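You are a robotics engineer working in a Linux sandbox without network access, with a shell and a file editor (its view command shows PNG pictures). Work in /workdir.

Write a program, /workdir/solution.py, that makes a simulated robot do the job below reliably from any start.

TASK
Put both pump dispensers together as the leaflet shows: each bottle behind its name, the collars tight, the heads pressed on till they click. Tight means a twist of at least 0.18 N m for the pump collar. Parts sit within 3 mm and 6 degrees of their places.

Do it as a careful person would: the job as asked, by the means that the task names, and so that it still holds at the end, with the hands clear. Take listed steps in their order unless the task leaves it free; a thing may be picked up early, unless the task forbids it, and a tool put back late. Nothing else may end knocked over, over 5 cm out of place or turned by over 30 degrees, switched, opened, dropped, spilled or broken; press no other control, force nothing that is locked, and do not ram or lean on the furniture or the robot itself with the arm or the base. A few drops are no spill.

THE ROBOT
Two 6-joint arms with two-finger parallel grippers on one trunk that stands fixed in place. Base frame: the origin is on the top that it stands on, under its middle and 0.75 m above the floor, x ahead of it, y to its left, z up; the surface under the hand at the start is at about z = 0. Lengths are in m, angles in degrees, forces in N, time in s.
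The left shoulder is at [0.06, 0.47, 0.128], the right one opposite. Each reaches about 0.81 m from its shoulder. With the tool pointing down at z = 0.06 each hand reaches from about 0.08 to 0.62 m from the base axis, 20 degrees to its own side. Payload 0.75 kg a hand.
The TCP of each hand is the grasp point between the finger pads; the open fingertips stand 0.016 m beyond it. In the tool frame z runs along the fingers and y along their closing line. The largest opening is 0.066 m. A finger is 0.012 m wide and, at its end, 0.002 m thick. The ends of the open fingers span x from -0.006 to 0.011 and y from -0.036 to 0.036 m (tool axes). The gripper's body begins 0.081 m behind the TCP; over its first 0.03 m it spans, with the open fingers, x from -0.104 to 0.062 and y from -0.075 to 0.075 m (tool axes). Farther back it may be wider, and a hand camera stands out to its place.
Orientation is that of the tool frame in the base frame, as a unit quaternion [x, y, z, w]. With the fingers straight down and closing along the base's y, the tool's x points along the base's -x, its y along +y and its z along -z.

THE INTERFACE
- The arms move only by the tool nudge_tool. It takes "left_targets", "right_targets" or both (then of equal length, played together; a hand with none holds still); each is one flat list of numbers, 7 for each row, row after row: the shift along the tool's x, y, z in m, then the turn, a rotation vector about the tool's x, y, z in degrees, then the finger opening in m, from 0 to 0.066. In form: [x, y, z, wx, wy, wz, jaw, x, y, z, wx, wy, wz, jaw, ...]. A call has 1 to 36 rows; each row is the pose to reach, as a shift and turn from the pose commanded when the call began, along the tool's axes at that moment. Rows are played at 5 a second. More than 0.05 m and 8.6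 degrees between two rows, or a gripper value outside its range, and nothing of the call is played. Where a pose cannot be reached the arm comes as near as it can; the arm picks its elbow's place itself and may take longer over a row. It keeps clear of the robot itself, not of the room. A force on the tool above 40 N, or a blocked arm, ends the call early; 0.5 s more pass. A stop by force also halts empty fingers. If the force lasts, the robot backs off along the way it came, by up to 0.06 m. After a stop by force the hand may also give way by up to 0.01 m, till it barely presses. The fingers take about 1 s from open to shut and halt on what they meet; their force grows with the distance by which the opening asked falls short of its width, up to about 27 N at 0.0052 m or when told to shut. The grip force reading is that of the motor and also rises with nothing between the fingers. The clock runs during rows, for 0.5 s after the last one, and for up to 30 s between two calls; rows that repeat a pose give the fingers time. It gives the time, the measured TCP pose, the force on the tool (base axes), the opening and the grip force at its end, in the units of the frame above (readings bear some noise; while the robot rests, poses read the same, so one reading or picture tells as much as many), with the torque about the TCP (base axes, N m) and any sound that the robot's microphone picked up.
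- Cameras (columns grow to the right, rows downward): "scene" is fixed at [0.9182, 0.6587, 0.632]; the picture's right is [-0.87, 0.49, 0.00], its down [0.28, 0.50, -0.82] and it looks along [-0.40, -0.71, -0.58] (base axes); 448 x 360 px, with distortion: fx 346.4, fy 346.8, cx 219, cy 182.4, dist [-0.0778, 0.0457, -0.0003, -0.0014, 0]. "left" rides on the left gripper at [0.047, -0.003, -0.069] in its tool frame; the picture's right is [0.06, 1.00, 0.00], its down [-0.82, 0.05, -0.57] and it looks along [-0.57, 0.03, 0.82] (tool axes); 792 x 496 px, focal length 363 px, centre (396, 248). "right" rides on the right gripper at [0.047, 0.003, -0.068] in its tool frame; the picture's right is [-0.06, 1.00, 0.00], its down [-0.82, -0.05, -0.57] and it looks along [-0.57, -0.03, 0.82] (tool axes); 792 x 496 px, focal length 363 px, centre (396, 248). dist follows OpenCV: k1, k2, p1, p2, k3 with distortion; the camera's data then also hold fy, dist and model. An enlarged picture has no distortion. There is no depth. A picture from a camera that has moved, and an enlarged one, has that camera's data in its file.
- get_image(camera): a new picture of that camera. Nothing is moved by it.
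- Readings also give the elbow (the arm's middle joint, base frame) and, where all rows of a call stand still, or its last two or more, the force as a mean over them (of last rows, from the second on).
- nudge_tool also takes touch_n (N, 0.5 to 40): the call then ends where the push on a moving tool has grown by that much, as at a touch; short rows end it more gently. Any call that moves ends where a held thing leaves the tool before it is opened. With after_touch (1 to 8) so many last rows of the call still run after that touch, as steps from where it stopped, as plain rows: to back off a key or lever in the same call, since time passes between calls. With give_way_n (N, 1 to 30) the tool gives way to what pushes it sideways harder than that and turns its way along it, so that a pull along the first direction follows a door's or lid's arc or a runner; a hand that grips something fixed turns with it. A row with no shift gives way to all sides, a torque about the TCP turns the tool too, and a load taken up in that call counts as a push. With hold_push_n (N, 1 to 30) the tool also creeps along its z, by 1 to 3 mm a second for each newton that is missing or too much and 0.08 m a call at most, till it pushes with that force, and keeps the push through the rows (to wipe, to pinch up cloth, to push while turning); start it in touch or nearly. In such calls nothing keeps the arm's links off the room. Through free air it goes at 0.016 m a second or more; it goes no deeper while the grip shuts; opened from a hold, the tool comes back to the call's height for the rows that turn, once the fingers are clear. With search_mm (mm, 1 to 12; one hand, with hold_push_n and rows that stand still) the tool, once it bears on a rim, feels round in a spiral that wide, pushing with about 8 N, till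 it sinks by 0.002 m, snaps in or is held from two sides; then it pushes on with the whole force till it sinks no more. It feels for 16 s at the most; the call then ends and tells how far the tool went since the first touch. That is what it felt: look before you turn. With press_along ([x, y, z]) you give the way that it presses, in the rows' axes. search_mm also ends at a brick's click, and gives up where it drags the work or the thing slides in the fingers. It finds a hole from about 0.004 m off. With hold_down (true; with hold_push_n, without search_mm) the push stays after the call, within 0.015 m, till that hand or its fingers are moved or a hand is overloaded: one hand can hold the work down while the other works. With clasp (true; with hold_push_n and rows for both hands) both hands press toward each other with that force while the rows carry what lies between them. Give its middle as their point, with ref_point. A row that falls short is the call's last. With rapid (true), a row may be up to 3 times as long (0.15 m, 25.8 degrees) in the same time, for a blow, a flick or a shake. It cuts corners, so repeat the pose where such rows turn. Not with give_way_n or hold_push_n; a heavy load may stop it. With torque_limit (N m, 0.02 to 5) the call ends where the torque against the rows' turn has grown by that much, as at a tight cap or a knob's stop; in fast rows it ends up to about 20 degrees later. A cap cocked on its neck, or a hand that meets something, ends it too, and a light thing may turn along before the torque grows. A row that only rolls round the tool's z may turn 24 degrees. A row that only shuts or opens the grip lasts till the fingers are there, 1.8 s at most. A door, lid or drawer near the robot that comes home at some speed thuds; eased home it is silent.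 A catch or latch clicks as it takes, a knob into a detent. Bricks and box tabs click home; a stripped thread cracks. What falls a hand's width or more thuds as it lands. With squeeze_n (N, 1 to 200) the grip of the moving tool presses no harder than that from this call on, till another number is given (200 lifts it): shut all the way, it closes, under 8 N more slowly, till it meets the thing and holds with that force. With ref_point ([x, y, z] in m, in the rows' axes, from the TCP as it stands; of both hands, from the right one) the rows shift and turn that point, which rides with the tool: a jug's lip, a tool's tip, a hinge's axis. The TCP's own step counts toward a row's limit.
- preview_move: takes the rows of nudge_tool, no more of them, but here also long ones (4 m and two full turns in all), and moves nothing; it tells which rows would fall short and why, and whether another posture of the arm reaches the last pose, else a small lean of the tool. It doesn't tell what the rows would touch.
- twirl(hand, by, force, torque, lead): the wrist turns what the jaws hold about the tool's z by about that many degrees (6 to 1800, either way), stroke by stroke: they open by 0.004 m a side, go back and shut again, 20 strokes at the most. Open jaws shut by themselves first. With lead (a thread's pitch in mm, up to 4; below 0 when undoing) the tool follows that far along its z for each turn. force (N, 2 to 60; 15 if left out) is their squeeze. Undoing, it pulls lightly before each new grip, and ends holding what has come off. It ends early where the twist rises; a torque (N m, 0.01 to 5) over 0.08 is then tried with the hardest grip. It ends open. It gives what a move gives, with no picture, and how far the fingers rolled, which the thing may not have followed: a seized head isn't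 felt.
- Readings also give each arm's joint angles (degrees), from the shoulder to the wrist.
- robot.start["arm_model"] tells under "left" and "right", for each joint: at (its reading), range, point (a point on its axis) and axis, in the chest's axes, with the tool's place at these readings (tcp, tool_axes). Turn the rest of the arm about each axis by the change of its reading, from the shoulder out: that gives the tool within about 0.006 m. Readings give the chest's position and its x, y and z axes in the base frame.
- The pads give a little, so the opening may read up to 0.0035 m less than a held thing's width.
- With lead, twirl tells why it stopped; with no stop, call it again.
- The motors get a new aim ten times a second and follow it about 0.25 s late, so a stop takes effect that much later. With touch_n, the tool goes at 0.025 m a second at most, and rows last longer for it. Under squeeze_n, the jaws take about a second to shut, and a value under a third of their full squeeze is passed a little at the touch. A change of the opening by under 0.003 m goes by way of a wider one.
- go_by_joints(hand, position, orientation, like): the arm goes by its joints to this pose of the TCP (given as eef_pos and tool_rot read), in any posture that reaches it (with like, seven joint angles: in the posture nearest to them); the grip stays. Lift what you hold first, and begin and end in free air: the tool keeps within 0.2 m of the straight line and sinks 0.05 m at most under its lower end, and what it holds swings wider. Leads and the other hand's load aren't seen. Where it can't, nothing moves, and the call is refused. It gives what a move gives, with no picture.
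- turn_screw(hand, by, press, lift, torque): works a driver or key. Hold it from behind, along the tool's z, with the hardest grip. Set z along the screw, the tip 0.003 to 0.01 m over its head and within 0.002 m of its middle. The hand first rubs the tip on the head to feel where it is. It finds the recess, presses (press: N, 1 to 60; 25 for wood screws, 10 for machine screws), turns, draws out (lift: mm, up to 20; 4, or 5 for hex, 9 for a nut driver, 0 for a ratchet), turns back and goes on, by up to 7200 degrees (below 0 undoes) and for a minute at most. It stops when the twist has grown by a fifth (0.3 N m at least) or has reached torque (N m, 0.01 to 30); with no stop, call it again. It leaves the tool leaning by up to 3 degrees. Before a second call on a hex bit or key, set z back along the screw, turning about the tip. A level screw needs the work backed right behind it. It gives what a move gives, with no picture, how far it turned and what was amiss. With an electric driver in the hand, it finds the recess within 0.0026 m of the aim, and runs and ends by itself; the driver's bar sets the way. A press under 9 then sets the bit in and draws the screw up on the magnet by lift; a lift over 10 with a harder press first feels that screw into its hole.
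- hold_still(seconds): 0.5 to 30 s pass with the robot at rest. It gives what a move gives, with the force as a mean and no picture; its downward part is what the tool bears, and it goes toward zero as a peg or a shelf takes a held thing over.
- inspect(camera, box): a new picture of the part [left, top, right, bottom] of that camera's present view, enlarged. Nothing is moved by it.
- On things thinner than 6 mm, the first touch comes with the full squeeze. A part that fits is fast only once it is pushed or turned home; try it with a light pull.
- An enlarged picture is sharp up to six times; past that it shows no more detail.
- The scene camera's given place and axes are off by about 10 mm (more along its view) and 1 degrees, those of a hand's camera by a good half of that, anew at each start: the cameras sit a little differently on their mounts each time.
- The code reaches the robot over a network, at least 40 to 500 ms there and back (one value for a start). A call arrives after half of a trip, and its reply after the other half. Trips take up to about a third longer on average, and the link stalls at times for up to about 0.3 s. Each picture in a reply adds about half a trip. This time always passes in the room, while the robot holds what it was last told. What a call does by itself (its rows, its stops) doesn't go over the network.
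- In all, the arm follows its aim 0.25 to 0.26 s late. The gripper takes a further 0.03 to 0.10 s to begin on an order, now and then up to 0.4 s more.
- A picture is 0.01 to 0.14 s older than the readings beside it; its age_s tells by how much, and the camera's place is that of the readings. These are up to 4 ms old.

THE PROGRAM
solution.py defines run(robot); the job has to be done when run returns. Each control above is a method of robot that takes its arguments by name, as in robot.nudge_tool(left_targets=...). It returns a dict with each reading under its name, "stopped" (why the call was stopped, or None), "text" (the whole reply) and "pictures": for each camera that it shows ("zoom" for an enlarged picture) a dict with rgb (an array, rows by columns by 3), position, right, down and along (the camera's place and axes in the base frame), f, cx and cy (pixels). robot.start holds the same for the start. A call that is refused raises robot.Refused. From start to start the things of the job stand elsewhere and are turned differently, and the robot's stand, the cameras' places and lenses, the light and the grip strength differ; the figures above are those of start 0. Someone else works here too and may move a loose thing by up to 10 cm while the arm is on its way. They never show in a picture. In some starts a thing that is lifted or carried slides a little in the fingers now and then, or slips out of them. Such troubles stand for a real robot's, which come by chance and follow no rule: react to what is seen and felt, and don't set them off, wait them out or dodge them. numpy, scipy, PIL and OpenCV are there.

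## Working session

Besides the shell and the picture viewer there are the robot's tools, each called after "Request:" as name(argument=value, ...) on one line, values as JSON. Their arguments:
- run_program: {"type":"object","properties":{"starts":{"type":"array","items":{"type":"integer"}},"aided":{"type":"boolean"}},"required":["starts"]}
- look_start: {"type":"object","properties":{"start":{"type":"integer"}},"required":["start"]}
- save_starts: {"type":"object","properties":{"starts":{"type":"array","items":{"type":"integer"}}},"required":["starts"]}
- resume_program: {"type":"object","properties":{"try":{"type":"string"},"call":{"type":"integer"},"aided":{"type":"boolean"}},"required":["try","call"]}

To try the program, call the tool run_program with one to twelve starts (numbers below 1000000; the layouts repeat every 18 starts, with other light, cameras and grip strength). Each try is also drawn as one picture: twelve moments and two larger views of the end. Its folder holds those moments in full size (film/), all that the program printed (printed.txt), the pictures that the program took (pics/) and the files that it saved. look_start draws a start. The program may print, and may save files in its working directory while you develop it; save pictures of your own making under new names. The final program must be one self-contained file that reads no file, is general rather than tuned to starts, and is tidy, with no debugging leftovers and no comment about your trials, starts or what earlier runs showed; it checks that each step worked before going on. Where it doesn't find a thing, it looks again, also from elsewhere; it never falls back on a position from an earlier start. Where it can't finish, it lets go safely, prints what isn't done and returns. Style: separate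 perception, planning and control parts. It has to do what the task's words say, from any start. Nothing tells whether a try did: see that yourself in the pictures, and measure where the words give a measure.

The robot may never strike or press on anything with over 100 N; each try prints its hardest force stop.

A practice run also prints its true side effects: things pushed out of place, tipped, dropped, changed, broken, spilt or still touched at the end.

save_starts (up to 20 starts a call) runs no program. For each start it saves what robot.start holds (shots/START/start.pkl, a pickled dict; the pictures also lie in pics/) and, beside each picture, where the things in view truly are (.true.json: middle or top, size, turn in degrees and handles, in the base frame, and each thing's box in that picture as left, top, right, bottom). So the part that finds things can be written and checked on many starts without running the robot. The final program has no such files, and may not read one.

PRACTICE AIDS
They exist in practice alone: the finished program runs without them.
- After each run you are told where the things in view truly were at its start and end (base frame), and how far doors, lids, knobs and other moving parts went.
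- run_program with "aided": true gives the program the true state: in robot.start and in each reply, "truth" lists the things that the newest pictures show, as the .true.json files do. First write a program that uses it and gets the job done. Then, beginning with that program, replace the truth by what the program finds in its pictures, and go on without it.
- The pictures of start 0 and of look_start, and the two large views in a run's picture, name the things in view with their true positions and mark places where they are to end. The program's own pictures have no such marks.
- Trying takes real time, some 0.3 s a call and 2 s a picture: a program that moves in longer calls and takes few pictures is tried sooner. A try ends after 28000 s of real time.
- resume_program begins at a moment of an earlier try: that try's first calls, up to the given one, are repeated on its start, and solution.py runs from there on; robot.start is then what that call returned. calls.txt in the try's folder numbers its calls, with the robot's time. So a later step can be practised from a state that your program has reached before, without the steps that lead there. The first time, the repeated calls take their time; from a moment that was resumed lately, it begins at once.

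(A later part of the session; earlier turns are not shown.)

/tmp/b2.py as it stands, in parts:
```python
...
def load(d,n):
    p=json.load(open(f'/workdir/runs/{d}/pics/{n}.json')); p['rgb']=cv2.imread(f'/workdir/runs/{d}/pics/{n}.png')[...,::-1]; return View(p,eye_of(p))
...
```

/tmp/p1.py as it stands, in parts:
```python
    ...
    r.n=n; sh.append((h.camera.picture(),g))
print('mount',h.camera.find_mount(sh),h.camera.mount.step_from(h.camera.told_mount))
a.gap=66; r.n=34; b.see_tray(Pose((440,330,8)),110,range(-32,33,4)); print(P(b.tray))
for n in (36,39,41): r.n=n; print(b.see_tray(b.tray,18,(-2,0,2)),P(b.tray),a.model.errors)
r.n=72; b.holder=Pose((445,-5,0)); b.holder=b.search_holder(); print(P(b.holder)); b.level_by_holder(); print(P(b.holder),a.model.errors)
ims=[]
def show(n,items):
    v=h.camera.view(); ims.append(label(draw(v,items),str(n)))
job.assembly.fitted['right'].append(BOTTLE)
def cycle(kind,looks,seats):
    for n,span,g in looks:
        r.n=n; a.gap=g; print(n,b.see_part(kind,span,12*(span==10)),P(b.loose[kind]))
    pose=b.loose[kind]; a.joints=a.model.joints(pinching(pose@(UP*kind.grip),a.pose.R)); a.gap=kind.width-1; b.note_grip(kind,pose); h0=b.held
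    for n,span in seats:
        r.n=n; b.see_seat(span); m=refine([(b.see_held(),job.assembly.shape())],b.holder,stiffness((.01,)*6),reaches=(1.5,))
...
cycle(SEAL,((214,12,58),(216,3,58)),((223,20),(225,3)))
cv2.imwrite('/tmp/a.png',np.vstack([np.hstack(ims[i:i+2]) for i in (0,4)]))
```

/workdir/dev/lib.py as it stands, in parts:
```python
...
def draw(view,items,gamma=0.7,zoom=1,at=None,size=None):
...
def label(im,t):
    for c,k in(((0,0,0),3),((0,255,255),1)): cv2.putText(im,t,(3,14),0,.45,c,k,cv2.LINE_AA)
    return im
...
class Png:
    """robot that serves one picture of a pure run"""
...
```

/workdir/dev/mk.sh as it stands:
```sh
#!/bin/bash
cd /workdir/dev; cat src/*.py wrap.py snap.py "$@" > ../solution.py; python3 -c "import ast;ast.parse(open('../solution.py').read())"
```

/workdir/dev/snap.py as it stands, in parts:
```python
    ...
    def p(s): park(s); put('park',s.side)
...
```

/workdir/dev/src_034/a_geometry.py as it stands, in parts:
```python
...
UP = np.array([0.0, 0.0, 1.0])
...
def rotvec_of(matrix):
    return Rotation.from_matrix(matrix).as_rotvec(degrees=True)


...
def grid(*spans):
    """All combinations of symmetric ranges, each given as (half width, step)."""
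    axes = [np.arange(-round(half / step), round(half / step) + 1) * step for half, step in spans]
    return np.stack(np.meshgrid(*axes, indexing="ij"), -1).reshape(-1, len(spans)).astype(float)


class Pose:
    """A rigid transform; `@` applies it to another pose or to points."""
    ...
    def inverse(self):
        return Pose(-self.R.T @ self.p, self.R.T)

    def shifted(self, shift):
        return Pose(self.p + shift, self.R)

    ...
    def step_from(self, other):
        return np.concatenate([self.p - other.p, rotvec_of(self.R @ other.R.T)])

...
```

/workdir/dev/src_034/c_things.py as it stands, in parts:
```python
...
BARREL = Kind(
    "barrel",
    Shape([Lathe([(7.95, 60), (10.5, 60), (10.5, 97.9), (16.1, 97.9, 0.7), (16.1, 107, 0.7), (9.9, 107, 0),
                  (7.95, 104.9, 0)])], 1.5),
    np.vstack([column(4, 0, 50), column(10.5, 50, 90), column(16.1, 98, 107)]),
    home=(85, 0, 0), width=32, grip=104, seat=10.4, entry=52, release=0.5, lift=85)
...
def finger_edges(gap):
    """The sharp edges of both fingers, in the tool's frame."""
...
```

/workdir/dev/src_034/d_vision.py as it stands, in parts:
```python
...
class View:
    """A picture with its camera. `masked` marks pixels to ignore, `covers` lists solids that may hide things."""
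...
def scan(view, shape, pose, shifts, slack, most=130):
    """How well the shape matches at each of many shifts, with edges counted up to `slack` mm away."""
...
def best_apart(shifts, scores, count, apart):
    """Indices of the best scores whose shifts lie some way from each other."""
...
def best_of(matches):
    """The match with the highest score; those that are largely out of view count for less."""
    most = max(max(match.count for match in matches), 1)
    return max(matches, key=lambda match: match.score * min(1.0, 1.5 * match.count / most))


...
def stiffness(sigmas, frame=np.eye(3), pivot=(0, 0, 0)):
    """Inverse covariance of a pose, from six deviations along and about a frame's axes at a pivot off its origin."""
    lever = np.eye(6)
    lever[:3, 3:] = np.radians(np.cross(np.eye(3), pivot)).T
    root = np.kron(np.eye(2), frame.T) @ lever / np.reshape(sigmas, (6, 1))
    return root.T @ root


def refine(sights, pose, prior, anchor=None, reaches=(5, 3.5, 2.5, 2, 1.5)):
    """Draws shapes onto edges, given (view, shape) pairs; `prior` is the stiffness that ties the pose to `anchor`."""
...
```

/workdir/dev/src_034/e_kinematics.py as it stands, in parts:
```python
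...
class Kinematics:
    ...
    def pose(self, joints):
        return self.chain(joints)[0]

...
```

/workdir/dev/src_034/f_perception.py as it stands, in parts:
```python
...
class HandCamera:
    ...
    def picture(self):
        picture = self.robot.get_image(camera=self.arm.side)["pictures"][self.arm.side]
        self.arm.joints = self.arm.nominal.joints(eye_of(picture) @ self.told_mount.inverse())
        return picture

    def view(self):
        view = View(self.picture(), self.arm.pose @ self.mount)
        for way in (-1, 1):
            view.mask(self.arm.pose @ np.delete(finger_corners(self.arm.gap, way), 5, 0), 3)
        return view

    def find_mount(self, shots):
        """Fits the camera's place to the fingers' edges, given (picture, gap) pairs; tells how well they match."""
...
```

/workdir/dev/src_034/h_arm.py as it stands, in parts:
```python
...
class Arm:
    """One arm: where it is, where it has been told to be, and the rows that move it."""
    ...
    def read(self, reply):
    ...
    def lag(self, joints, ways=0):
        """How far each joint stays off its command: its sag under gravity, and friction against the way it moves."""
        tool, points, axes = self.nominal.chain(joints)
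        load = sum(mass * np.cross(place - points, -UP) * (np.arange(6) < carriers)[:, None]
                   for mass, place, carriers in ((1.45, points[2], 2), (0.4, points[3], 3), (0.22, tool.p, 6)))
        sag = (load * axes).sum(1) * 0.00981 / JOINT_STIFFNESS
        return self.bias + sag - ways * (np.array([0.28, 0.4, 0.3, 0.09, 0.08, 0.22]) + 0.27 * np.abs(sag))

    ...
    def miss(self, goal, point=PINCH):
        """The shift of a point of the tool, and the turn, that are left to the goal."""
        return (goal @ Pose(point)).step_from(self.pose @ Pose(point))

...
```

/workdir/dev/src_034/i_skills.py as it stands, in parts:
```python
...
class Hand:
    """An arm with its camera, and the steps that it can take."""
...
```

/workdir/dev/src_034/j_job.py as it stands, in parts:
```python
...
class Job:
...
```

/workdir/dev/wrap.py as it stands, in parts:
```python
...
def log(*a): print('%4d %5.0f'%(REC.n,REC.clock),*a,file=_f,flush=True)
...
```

View /tmp/a.png

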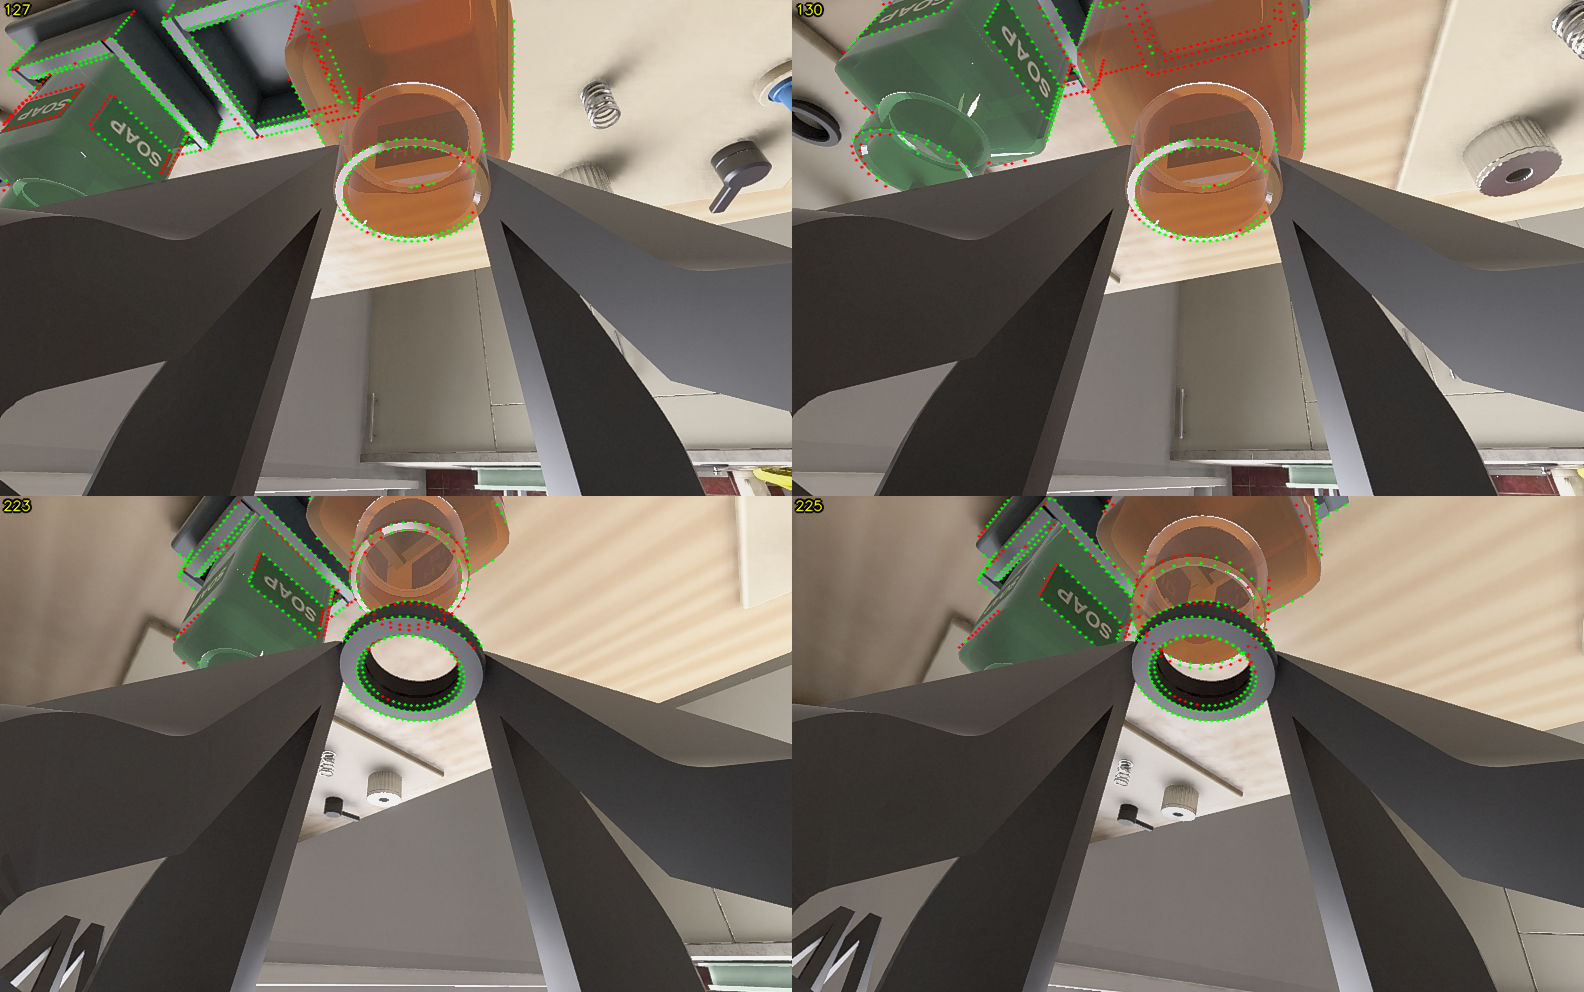

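```bash
cd /workdir/dev; grep -h "find_mount" ../runs/02[2-8]*/log.txt ../runs/03*/log.txt | awk '{print $4}' | sort -n | awk '{printf "%.2f ",$1}' | cut -c1-700; echo; grep -h "mount" ../runs/033_start4/log.txt; sed -n '/^def refine/,/^def best_of/p;/^def scan/,/^def best_apart/p' src/d_vision.py | head -90
cat > /tmp/p2.py <<'EOF'
from lib import *
import pickle
d='034_start134'; side='left'
class R:
    start=pickle.load(open('/workdir/shots/134/start.pkl','rb'))
    def get_image(s,camera): return Png(d,'%03d_%s'%(s.n,camera)).get_image(camera)
r=R(); job=Job(r); h=job.hands[side]; c=h.camera
sh=[]
for n,g in ((27,12),(29,36),(31,66)):
    r.n=n; sh.append((c.picture(),g))
sights = [(View(picture, c.told_mount), finger_edges(gap)) for picture, gap in sh]
shifts = grid((11, 1), (11, 1), (24, 2)) @ c.told_mount.R.T
scores = sum(scan(view, shape, Pose(), shifts, 1.0, most=70) for view, shape in sights)
prior = stiffness([4, 4, 9, 0.5, 0.5, 0.5], c.told_mount.R)
ms=[]
for i in best_apart(shifts, scores, 14, 2.5):
    m=refine(sights, Pose(shifts[i]), prior, Pose(), reaches=(9, 6, 4, 3, 2, 2)); ms.append(m)
    print('%.2f'%scores[i],shifts[i]@c.told_mount.R,'%.2f'%m.score,m.pose.p@c.told_mount.R,rotvec_of(m.pose.R))
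m=max(ms[:4],key=lambda m:m.score)
cv2.imwrite('/tmp/a.png',np.vstack([np.hstack([draw(v,[(s,m.pose)])[120:] for v,s in sights[:2]]),np.hstack([draw(sights[2][0],[(sights[2][1],m.pose)])[120:],draw(sights[1][0],[])[120:]])]))
EOF
python3 - < /tmp/p2.py
```

```text
0.81 0.85 0.85 0.86 0.86 0.87 0.87 0.88 0.88 0.88 0.89 0.89 0.89 0.89 0.90 0.90 0.90 0.90 0.90 0.90 0.90 0.90 0.90 0.90 0.90 0.90 0.90 0.90 0.91 0.91 0.91 0.91 0.91 0.91 0.91 0.91 0.91 0.91 0.91 0.91 0.91 0.91 0.91 0.91 0.91 0.91 0.92 0.92 0.92 0.92 0.92 0.92 0.92 0.92 0.92 0.92 0.92 0.92 0.92 0.92 0.92 0.92 0.93 0.93 0.93 0.93 0.93 0.93 0.93 0.93 0.93 0.93 0.93 0.93 0.93 0.93 0.93 0.93 0.93 0.93 0.94 0.94 0.94 0.94 0.94 0.94 0.94 0.94 0.94 0.94 0.94 0.94 0.94 0.94 0.94 0.94 0.94 0.94 0.94 0.94 0.94 0.94 0.94 0.94 0.94 0.94 0.94 0.95 0.95 0.95 0.95 0.95 0.95 0.95 0.95 0.95 0.95 0.95 0.95 0.95 0.95 0.95 0.95 0.95 0.96 0.96 0.96 0.96 0.96 0.97 0.97 0.97 

  12    13 find_mount 0.93 [0.91 2.74 6.78] 0.9s
  27    33 find_mount 0.90 [6.15 1.17 1.28] 0.6s
def scan(view, shape, pose, shifts, slack, most=130):
    """How well the shape matches at each of many shifts, with edges counted up to `slack` mm away."""
    points, _, normals = view.outline(shape, pose, clip=False)
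    chosen = np.linspace(0, len(points) - 1, min(most, len(points))).astype(int)
    kinds = np.rint(np.arctan2(normals[chosen, 1], normals[chosen, 0]) * DIRECTIONS / np.pi).astype(int) % DIRECTIONS
    local = np.float32((points[chosen] - view.eye.p) @ view.eye.R)
    maps, scores = view.distances(), []
    for batch in np.array_split(np.float32(shifts @ view.eye.R), 1 + len(shifts) // 3000):
        scale = np.float32(view.f) / np.maximum(local[:, 2] + batch[:, 2:], 1)
        u, v = (np.clip((local[:, k] + batch[:, k:k + 1]) * scale + np.float32(view.centre[k] + 1.5),
                        0, view.size[k] + 1).astype(np.int32) for k in (0, 1))
        distance = maps[kinds, v, u]
        match = np.maximum(1 - (distance / (slack * scale + 1)) ** 2, 0)
        scores.append(np.where(distance < 0, 0.25, match).mean(1))
    return np.concatenate(scores)


def best_apart(shifts, scores, count, apart):
def refine(sights, pose, prior, anchor=None, reaches=(5, 3.5, 2.5, 2, 1.5)):
    """Draws shapes onto edges, given (view, shape) pairs; `prior` is the stiffness that ties the pose to `anchor`."""
    anchor = anchor or pose
    for reach in reaches:
        slopes, offsets, clear = (np.concatenate(parts) for parts in
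                                  zip(*(edge_equations(view, shape, pose, reach) for view, shape in sights)))
        away, step = pose.step_from(anchor), np.zeros(6)
        for width in (0.6 * reach, 0.4 * reach, 0.3 * reach):
            weights = clear / (1 + ((offsets - slopes @ step) / width) ** 2) ** 2
            info = slopes.T @ (slopes * weights[:, None]) / 0.7 ** 2
            step = np.linalg.solve(info + prior, slopes.T @ (weights * offsets) / 0.7 ** 2 - prior @ away)
        pose = pose.stepped(step)
    agreement = clear * np.exp(-0.5 * ((offsets - slopes @ step) / 0.8) ** 2)
    return Match(pose, float(agreement.sum() / max(len(clear), 12)), len(clear), info)


2.75 [  2.  -5. -10.] 0.66 [  2.23  -4.75 -10.19] [-0.22  0.11  0.42]
2.18 [ 2. -6. -6.] 0.66 [  2.23  -4.75 -10.19] [-0.21  0.11  0.42]
2.10 [  2.  -3. -14.] 0.66 [  2.23  -4.76 -10.19] [-0.22  0.11  0.42]
1.93 [  0.  -3. -16.] 0.38 [  0.19  -2.99 -15.24] [-0.52  0.14 -0.35]
1.84 [  0.  -1. -22.] 0.36 [ -0.03  -1.55 -19.82] [-0.35 -0.2  -0.31]
1.65 [ 2. -8. -2.] 0.66 [  2.24  -4.75 -10.2 ] [-0.2   0.1   0.43]
1.63 [  2.   1. -16.] 0.37 [  1.98   0.25 -14.94] [-0.25  0.11  0.34]
1.59 [ 2. -9. -6.] 0.38 [ 2.28 -6.79 -8.24] [-0.26  0.11  0.34]
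1.57 [  2.  -2. -18.] 0.66 [  2.23  -4.75 -10.19] [-0.22  0.11  0.42]
1.56 [ 0. -7. -4.] 0.39 [ 0.05 -7.42 -3.07] [-0.47  0.08 -0.26]
1.51 [  2.  -1. -12.] 0.36 [  1.98  -0.79 -13.92] [-0.27  0.13  0.26]
1.50 [ 1. -9.  2.] 0.66 [  2.24  -4.75 -10.2 ] [-0.2   0.1   0.44]
1.47 [  2. -11.  -4.] 0.38 [ 2.3  -7.11 -7.94] [-0.26  0.12  0.36]
1.44 [  2.   3. -18.] 0.36 [  1.91   1.68 -16.38] [-0.26  0.16  0.32]
```

View /tmp/a.png

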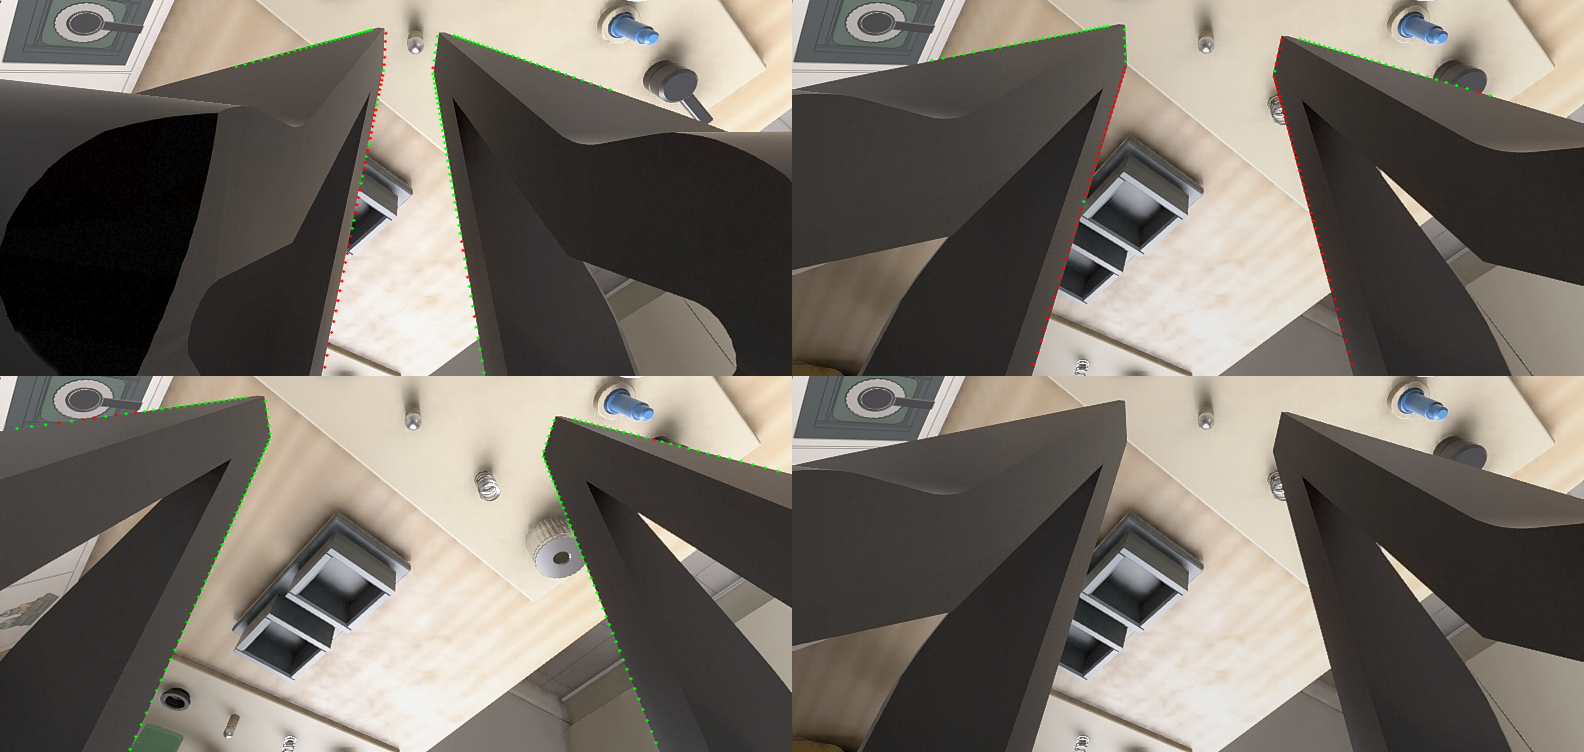

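```bash
cd /workdir/dev; python3 - <<'EOF'
s=open('/tmp/p1.py').read()
s=s.replace("print('mount'","""h.camera.find_mount(sh)
c=h.camera; prior = stiffness([4, 4, 9, 0.5, 0.5, 0.5], c.told_mount.R); V=[View(p,c.told_mount) for p,g in sh]; p0=c.told_mount@c.mount.inverse()
import glob
for f in sorted(glob.glob('/workdir/runs/033_start*/rec.pkl'))[:0]: pass
res=sorted(((refine([(v,finger_edges(g)) for v,g in zip(V,G)],p0,prior,Pose(),reaches=(4,2,2)).score,G) for G in itertools.product((11.4,12,12.6,13.2),(34.8,35.4,36),(65.4,66))),reverse=True); print(res[:3])
sh=[(p,g) for (p,_),g in zip(sh,res[0][1])]
print('mount'""")
s=s.replace("        show(n,","""        v=h.camera.view()
        if span==3:
            for nm,sg in (('tight',(.01,)*6),('free',(4,4,4,4,4,4))):
                ms=[refine([(v,kind.shape)],(a.pose@b.held).shifted(sft*(nm=='free')),stiffness(sg,pivot=UP*kind.grip),reaches=(7,5,3.5,2.5,2,1.5)) for sft in grid((2,2),(2,2),(2,2))[:27 if nm=='free' else 1]]; m=best_of(ms)
                print('   ',nm,'%.2f'%m.score,m.count,m.pose.step_from(a.pose@b.held),'grip in tool',a.pose.inverse()@(m.pose@(UP*kind.grip)))
                ims.append(label(draw(v,[(kind.shape,m.pose)],zoom=2.2,at=m.pose@(UP*kind.grip*.7),size=(800,560)),nm))
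        if 0: show(n,""").replace("for i in (0,4)","for i in (0,4)")
open('/tmp/p1.py','w').write(s)
EOF
python3 - < /tmp/p1.py | grep -v "^True"; grep -h "see_held\|see_seat" ../runs/033_start5/log.txt | head -8
```

```text
[(0.8968654230757813, (12.6, 35.4, 66)), (0.8341264548810182, (12.6, 35.4, 65.4)), (0.8148368256197767, (12, 35.4, 66))]
mount 0.8968333278690751 [-9.78 -1.65  5.68  0.23 -0.13 -0.42]
(420.4 302.7 8.0 y-7.0 l0.0)
(440.6 -8.7 0.0 y-7.9 l0.0)
(440.8 -8.8 0.0 y-8.0 l0.0) [ 0.4   0.33 -0.51 -0.91  2.77 -0.37  0.56 -0.77 -0.2   0.16 -0.13 -0.01  0.48]
116 True (420.6 303.1 7.8 y-6.7 l0.1)
118 True (419.6 303.1 8.1 y-7.1 l0.7)
120 True (419.1 303.1 8.4 y-6.4 l0.9)
127 holder (441.6 -9.0 -0.3 y-7.9 l0.1) sc 0.70 n 393 held [ 0.18 -0.72 -0.7   0.61 -0.39  0.29] offset [0. 0. 0.] part (434.0 113.5 47.5 y-8.1 l0.4) seat (447.8 36.3 11.7 y-7.9 l0.0)
130 holder (442.3 -9.4 0.3 y-8.3 l0.6) sc 0.66 n 171 held [ 0.31 -0.88 -0.84  0.69 -0.35  0.25] offset [0. 0. 0.] part (448.9 35.9 41.6 y-8.2 l0.2) seat (448.9 36.0 11.8 y-8.3 l0.0)
    tight 0.81 144 [ 0.  0. -0. -0. -0.  0.] grip in tool [ 3.86  0.04 11.94]
    free 0.82 144 [-0.05 -0.    0.01 -0.    0.02 -0.  ] grip in tool [ 3.87  0.04 11.93]
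149 True (421.4 302.8 7.6 y-7.3 l0.2)
152 True (420.8 303.3 7.9 y-7.7 l0.8)
154 True (420.5 303.3 8.6 y-7.2 l0.9)
158 holder (441.7 -9.0 -0.1 y-7.9 l0.1) sc 0.68 n 391 held [-1.15 -0.24  0.1   0.18 -0.49  0.  ] offset [0. 0. 0.] part (435.8 109.5 47.0 y-8.8 l0.4) seat (448.0 36.4 11.9 y-7.9 l0.0)
161 holder (442.2 -9.3 0.2 y-8.2 l0.6) sc 0.68 n 181 held [-1.15 -0.34  0.06  0.25 -0.52 -0.  ] offset [0. 0. 0.] part (446.4 33.8 40.8 y-7.9 l0.2) seat (448.7 36.1 11.7 y-8.2 l0.0)
    tight 0.82 151 [ 0.  0.  0.  0. -0.  0.] grip in tool [ 2.66  0.05 12.73]
    free 0.81 151 [-0.01 -0.01  0.01 -0.01  0.    0.  ] grip in tool [ 2.67  0.05 12.72]
174 (447.9 35.7 10.7 y-8.1 l0.7) (442.2 -9.3 0.2 y-8.2 l0.6)
214 True (398.5 205.4 8.7 y-6.7 l0.5)
216 True (398.7 205.5 8.3 y-6.7 l0.6)
223 holder (441.0 -9.5 -0.9 y-8.1 l0.8) sc 0.70 n 263 held [ 0.21  0.95 -2.05 -6.22 -0.16  2.56] offset [ 0.09 -0.29 -0.  ] part (449.4 37.5 141.1 y41.5 l6.7) seat (449.1 35.3 109.4 y-8.1 l0.0)
225 holder (441.1 -8.7 -0.2 y-8.0 l0.5) sc 0.66 n 271 held [ 0.23  0.95 -2.07 -6.32 -0.09  2.6 ] offset [ 0.44 -0.81 -0.  ] part (452.0 37.0 122.1 y42.3 l0.6) seat (448.9 35.7 110.2 y-8.0 l0.0)
    tight 0.80 175 [-0.  0. -0. -0. -0. -0.] grip in tool [ 3.27 -0.16 10.98]
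    free 0.81 179 [-0.02  0.05  0.02  0.27  0.03 -0.  ] grip in tool [ 3.27 -0.17 10.96]
  98   161 see_held held bottle [433.9 -124.1 z48.2 y3.0 l0.4] sc 0.74 n 235 TRUE(439 -125 z49..154 y3 l1) at [ 3.59 -0.   13.13] gap 31.6 
 100   164 see_held held bottle [445.0 -50.3 z41.5 y2.6 l0.2] sc 0.73 n 236 TRUE(450 -51 z42..147 y3 l1) at [ 3.61 -0.03 13.1 ] gap 31.6 0.6s
 162   290 see_held held bottle [437.4 115.8 z45.8 y3.5 l0.6] sc 0.81 n 196 TRUE(433 116 z46..150 y3 l0) at [ 2.86  0.1  12.32] gap 31.9 0.6s
 164   294 see_held held bottle [449.9 41.0 z42.4 y3.4 l0.2] sc 0.83 n 197 TRUE(446 41 z42..147 y3 l1) at [ 2.86  0.1  12.35] gap 31.9 0.5s
 186   327 see_held held seal [443.1 -50.4 z138.2 y13.1 l0.1] sc 0.71 n 179 TRUE(448 -51 z139..149 y-167 l1) at [ 3.67 -0.02 12.71] gap 31.6 
 188   329 see_held held seal [444.9 -50.1 z120.1 y13.0 l0.6] sc 0.73 n 179 TRUE(450 -50 z120..131 y-167 l1) at [ 3.65 -0.   12.86] gap 31.6 
 203   352 see_held held seal [449.2 40.8 z137.4 y3.7 l0.6] sc 0.77 n 180 TRUE(445 41 z137..148 y-165 l1) at [ 2.43 -0.01 12.94] gap 31.6 
 205   354 see_held held seal [449.9 39.8 z120.1 y3.1 l0.1] sc 0.84 n 180 TRUE(446 40 z120..130 y-166 l0) at [ 2.46 -0.   12.89] gap 31.6 
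```

View /tmp/a.png

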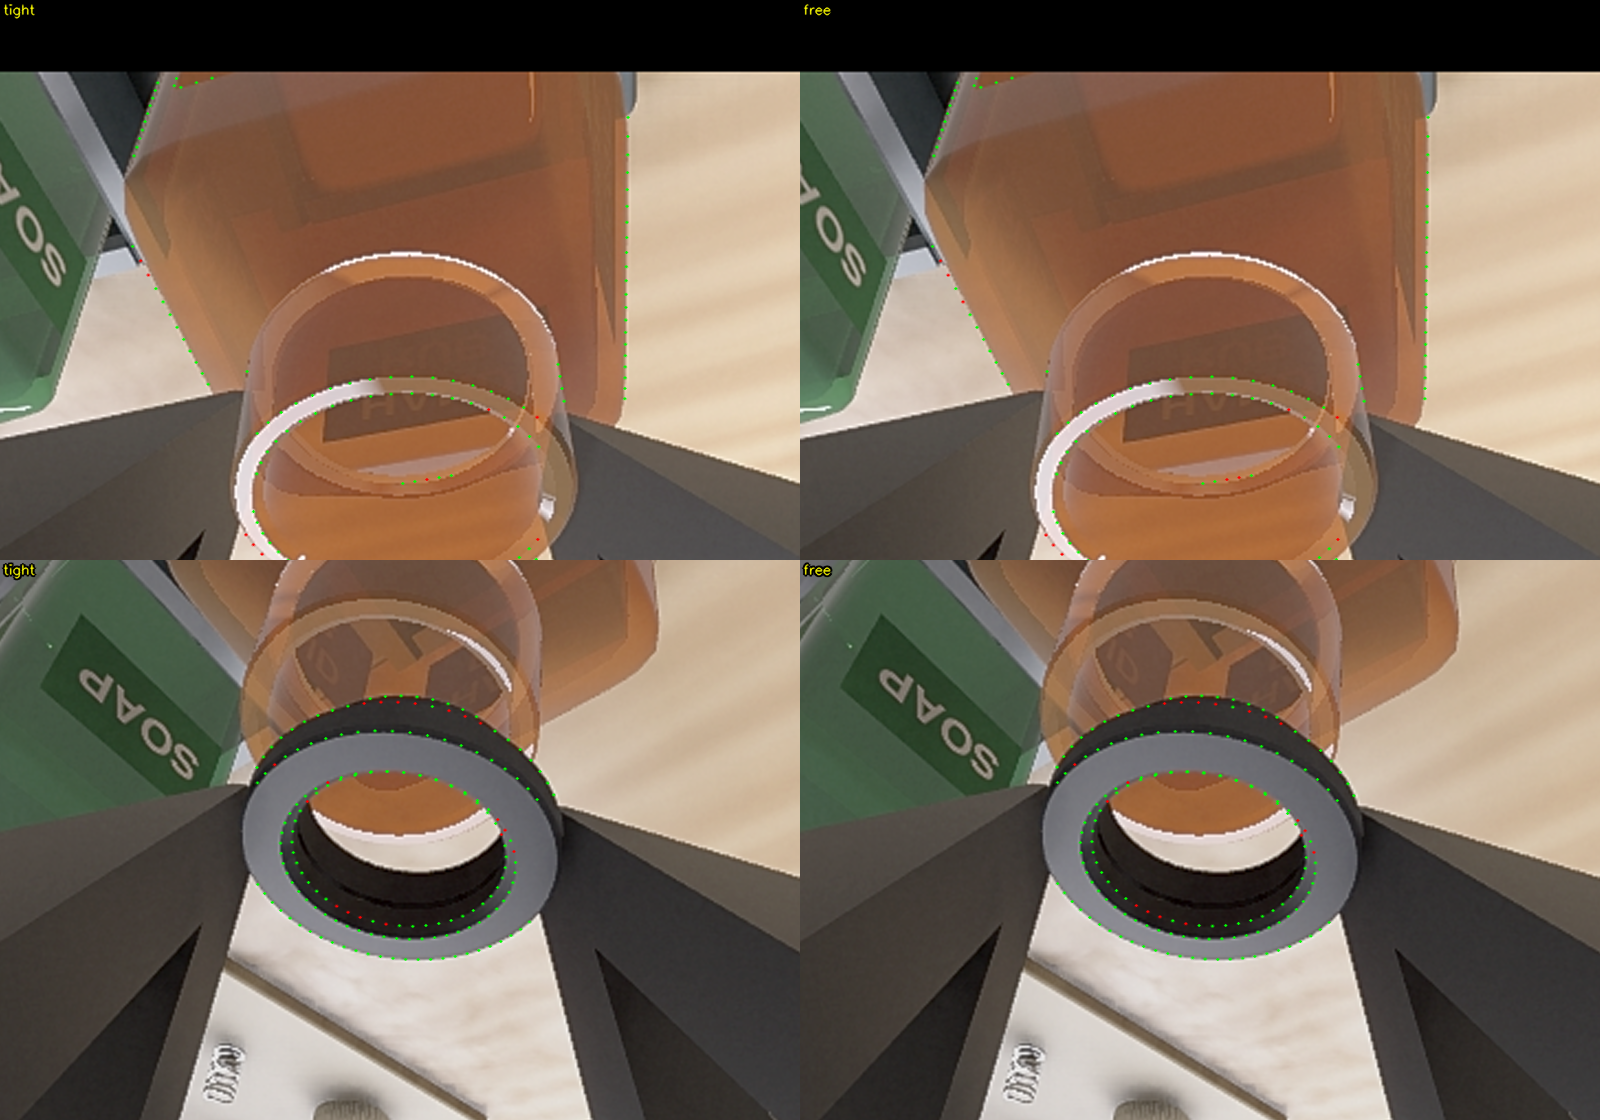

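```bash
cd /workdir/dev; grep -n "^def \|^[A-Za-z_.]*=" wrap.py z_spy.py | cut -c1-110 | head -30; cat > z_left.py <<'EOF'
_add=Hand.add
def add(s,kind):
    if kind is BARREL: raise SystemExit
    if s.side=='left': _add(s,kind)
Hand.add=add
_go=Arm.go; _play=Arm.play; _settle2=Arm.settle
def go(s,*poses,**k):
    s.goal=poses[-1]; s.tag='go'; return _go(s,*poses,**k)
def settle2(s,goal,*a,**k):
    s.goal=goal; s.tag='st'; return _settle2(s,goal,*a,**k)
def play(s,*a,**k):
    q0=s.joints; a0=s.aim
    try: return _play(s,*a,**k)
    finally:
        if s.side=='left' and hasattr(s,'goal'): log('   @',s.tag,np.round(s.miss(s.goal),1),'lag',np.round(s.joints-s.aim-s.lag(s.joints),2),'dq',np.round(np.clip(s.joints-q0,-9,9),1),'gap %.1f'%s.gap)
Arm.go=go; Arm.play=play; Arm.settle=settle2
EOF
./mk.sh z_spy.py z_left.py; X=600 timeout 400 python3 mock.py 0 | tail -3; grep -c Traceback /tmp/mock/log.txt; grep "@" /tmp/mock/log.txt | tail -2
```

```text
wrap.py:5:_f=open('log.txt','w')
wrap.py:6:def log(*a): print('%4d %5.0f'%(REC.n,REC.clock),*a,file=_f,flush=True)
wrap.py:26:main=run
wrap.py:27:def run(robot):
wrap.py:32:def draw(view,items,gamma=0.7):
wrap.py:40:def P(p): return '(%.1f %.1f %.1f y%.1f l%.1f)'%(*p.p,p.yaw,p.lean)
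wrap.py:41:def truth(name,near):
wrap.py:46:def spy(cls,name,fmt):
z_spy.py:2:_read=Arm.read
z_spy.py:3:def read(s,r): _read(s,r); s.force=np.array(r[s.side+'_ft_force']); s.torque=np.array(r[s.side+'_wr
z_spy.py:4:Arm.read=read
z_spy.py:5:def save(view,items,name):
z_spy.py:7:def C(kind,pose): return '[%.1f %.1f z%.1f y%.1f l%.1f]'%(*(pose@(UP*kind.height/2))[:2],pose.p[2],
z_spy.py:8:KOF={id(k.shape):k for k in KINDS}
z_spy.py:10:def _m(m,view,shape,who):
z_spy.py:14:def _loc(m,view,shape,*a,**k):
z_spy.py:19:def _held(view,s):
z_spy.py:30:_settle=Arm.settle
z_spy.py:31:def settle(s,g,point=PINCH,**k):
z_spy.py:33:Arm.settle=settle
z_spy.py:34:def state(s,tag):
z_spy.py:39:_go=Arm.go
z_spy.py:40:def go(s,*poses,**k):
z_spy.py:44:Arm.go=go
z_spy.py:45:def _init(s,*a): Exception.__init__(s,*a); log('TROUBLE',*a)
z_spy.py:46:Trouble.__init__=_init
z_spy.py:47:def zoom(point,name,span=110):
z_spy.py:51:def tr(b): p=b.seat(HEAD).p; return ' '.join(k[0]+truth(k,p)[4:] for k in('collar','spring','pisto
z_spy.py:52:_seehead=Bench.see_head
z_spy.py:54:def heads(s,tag):

   2     0 cpu 0.811508606

1
```

```bash
cd /workdir/dev; sed -i 's/_go\b/_go2/g; s/def go(/def go2(/; s/Arm.go=go;/Arm.go=go2;/' z_left.py; ./mk.sh z_spy.py z_left.py; X=600 timeout 400 python3 mock.py 0 | tail -3; grep -c Traceback /tmp/mock/log.txt; grep "@" /tmp/mock/log.txt | tail -2
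```

```text
 106   128 cpu 5.151772339

1
 103   125    @ go [ 0.1 -0.1 -0.3  0.   0.   0. ] lag [ 0.    0.71  0.44 -0.09 -0.12  0.22] dq [ 0.  -0.6 -4.8  0.1  5.4 -0.2] gap 48.0
 105   128    @ go [ 0.1 -0.1 -0.2  0.   0.  -0. ] lag [-0.28  0.58  0.44 -0.09 -0.1   0.05] dq [ 9.  -9.   9.   2.2  7.1 -5.8] gap 48.0
```

```bash
tail -6 /tmp/mock/log.txt | cut -c1-150
```

```text
  File "/workdir/solution.py", line 2239, in add
    if kind is BARREL: raise SystemExit
                       ^^^^^^^^^^^^^^^^
SystemExit

 106   128 cpu 5.151772339
```

Request:
run_program(starts=[134], aided=true)

```text
start 134: the program ran to its end; ended at 209 s after 131 calls; force stops 0; side effects: none; picture: runs/036_start134/film.png
truly, at the start (base frame, m): dispenser holder middle [0.502, 0.001, 0.019], turned 84.0 degrees; soap bottle middle [0.452, -0.32, 0.06], turned 90.0 degrees; neck seal middle [0.442, -0.22, 0.013], turned -90.0 degrees; pump barrel middle [0.537, -0.321, 0.062], turned -90.0 degrees; valve ball middle [0.512, -0.22, 0.027], turned -90.0 degrees; pump spring middle [0.587, -0.221, 0.021], turned -90.0 degrees; pump piston middle [0.607, -0.321, 0.03], turned -90.0 degrees; hand rub bottle middle [0.427, 0.304, 0.06], turned 83.0 degrees; neck seal middle [0.405, 0.206, 0.013], turned -97.0 degrees; pump barrel middle [0.511, 0.294, 0.062], turned -97.0 degrees; valve ball middle [0.474, 0.197, 0.027], turned -97.0 degrees; pump spring middle [0.549, 0.188, 0.021], turned -97.0 degrees; pump piston middle [0.581, 0.285, 0.03], turned -97.0 degrees; pump collar middle [0.669, -0.221, 0.022], turned -90.0 degrees; pump head middle [0.68, -0.321, 0.019], turned 90.0 degrees; pump collar middle [0.63, 0.178, 0.022], turned -97.0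 degrees
truly, at the end (base frame, m): dispenser holder middle [0.449, -0.01, 0.019], turned 83.0 degrees; soap bottle middle [0.452, -0.32, 0.06], turned 90.0 degrees; neck seal middle [0.442, -0.22, 0.013], turned -90.0 degrees; pump barrel middle [0.537, -0.321, 0.062], turned -90.0 degrees; valve ball middle [0.512, -0.22, 0.027], turned -90.0 degrees; pump spring middle [0.587, -0.221, 0.021], turned -90.0 degrees; pump piston middle [0.607, -0.321, 0.03], turned -90.0 degrees; hand rub bottle middle [0.455, 0.035, 0.064], turned 83.0 degrees; neck seal middle [0.455, 0.035, 0.115], turned -41.0 degrees; pump barrel middle [0.511, 0.294, 0.062], turned -97.0 degrees; valve ball middle [0.474, 0.197, 0.027], turned -97.0 degrees; pump spring middle [0.549, 0.188, 0.021], turned -97.0 degrees; pump piston middle [0.581, 0.285, 0.03], turned -97.0 degrees; pump collar middle [0.669, -0.221, 0.022], turned -90.0 degrees; pump head middle [0.68, -0.321, 0.019], turned 90.0 degrees; pump collar middle [0.63, 0.178, 0.022], turned -97.0 degrees
  ~~~~^^^^^^^^^^^^
  File "solution.py", line 2239, in add
    if kind is BARREL: raise SystemExit
                       ^^^^^^^^^^^^^^^^
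SystemExit
```

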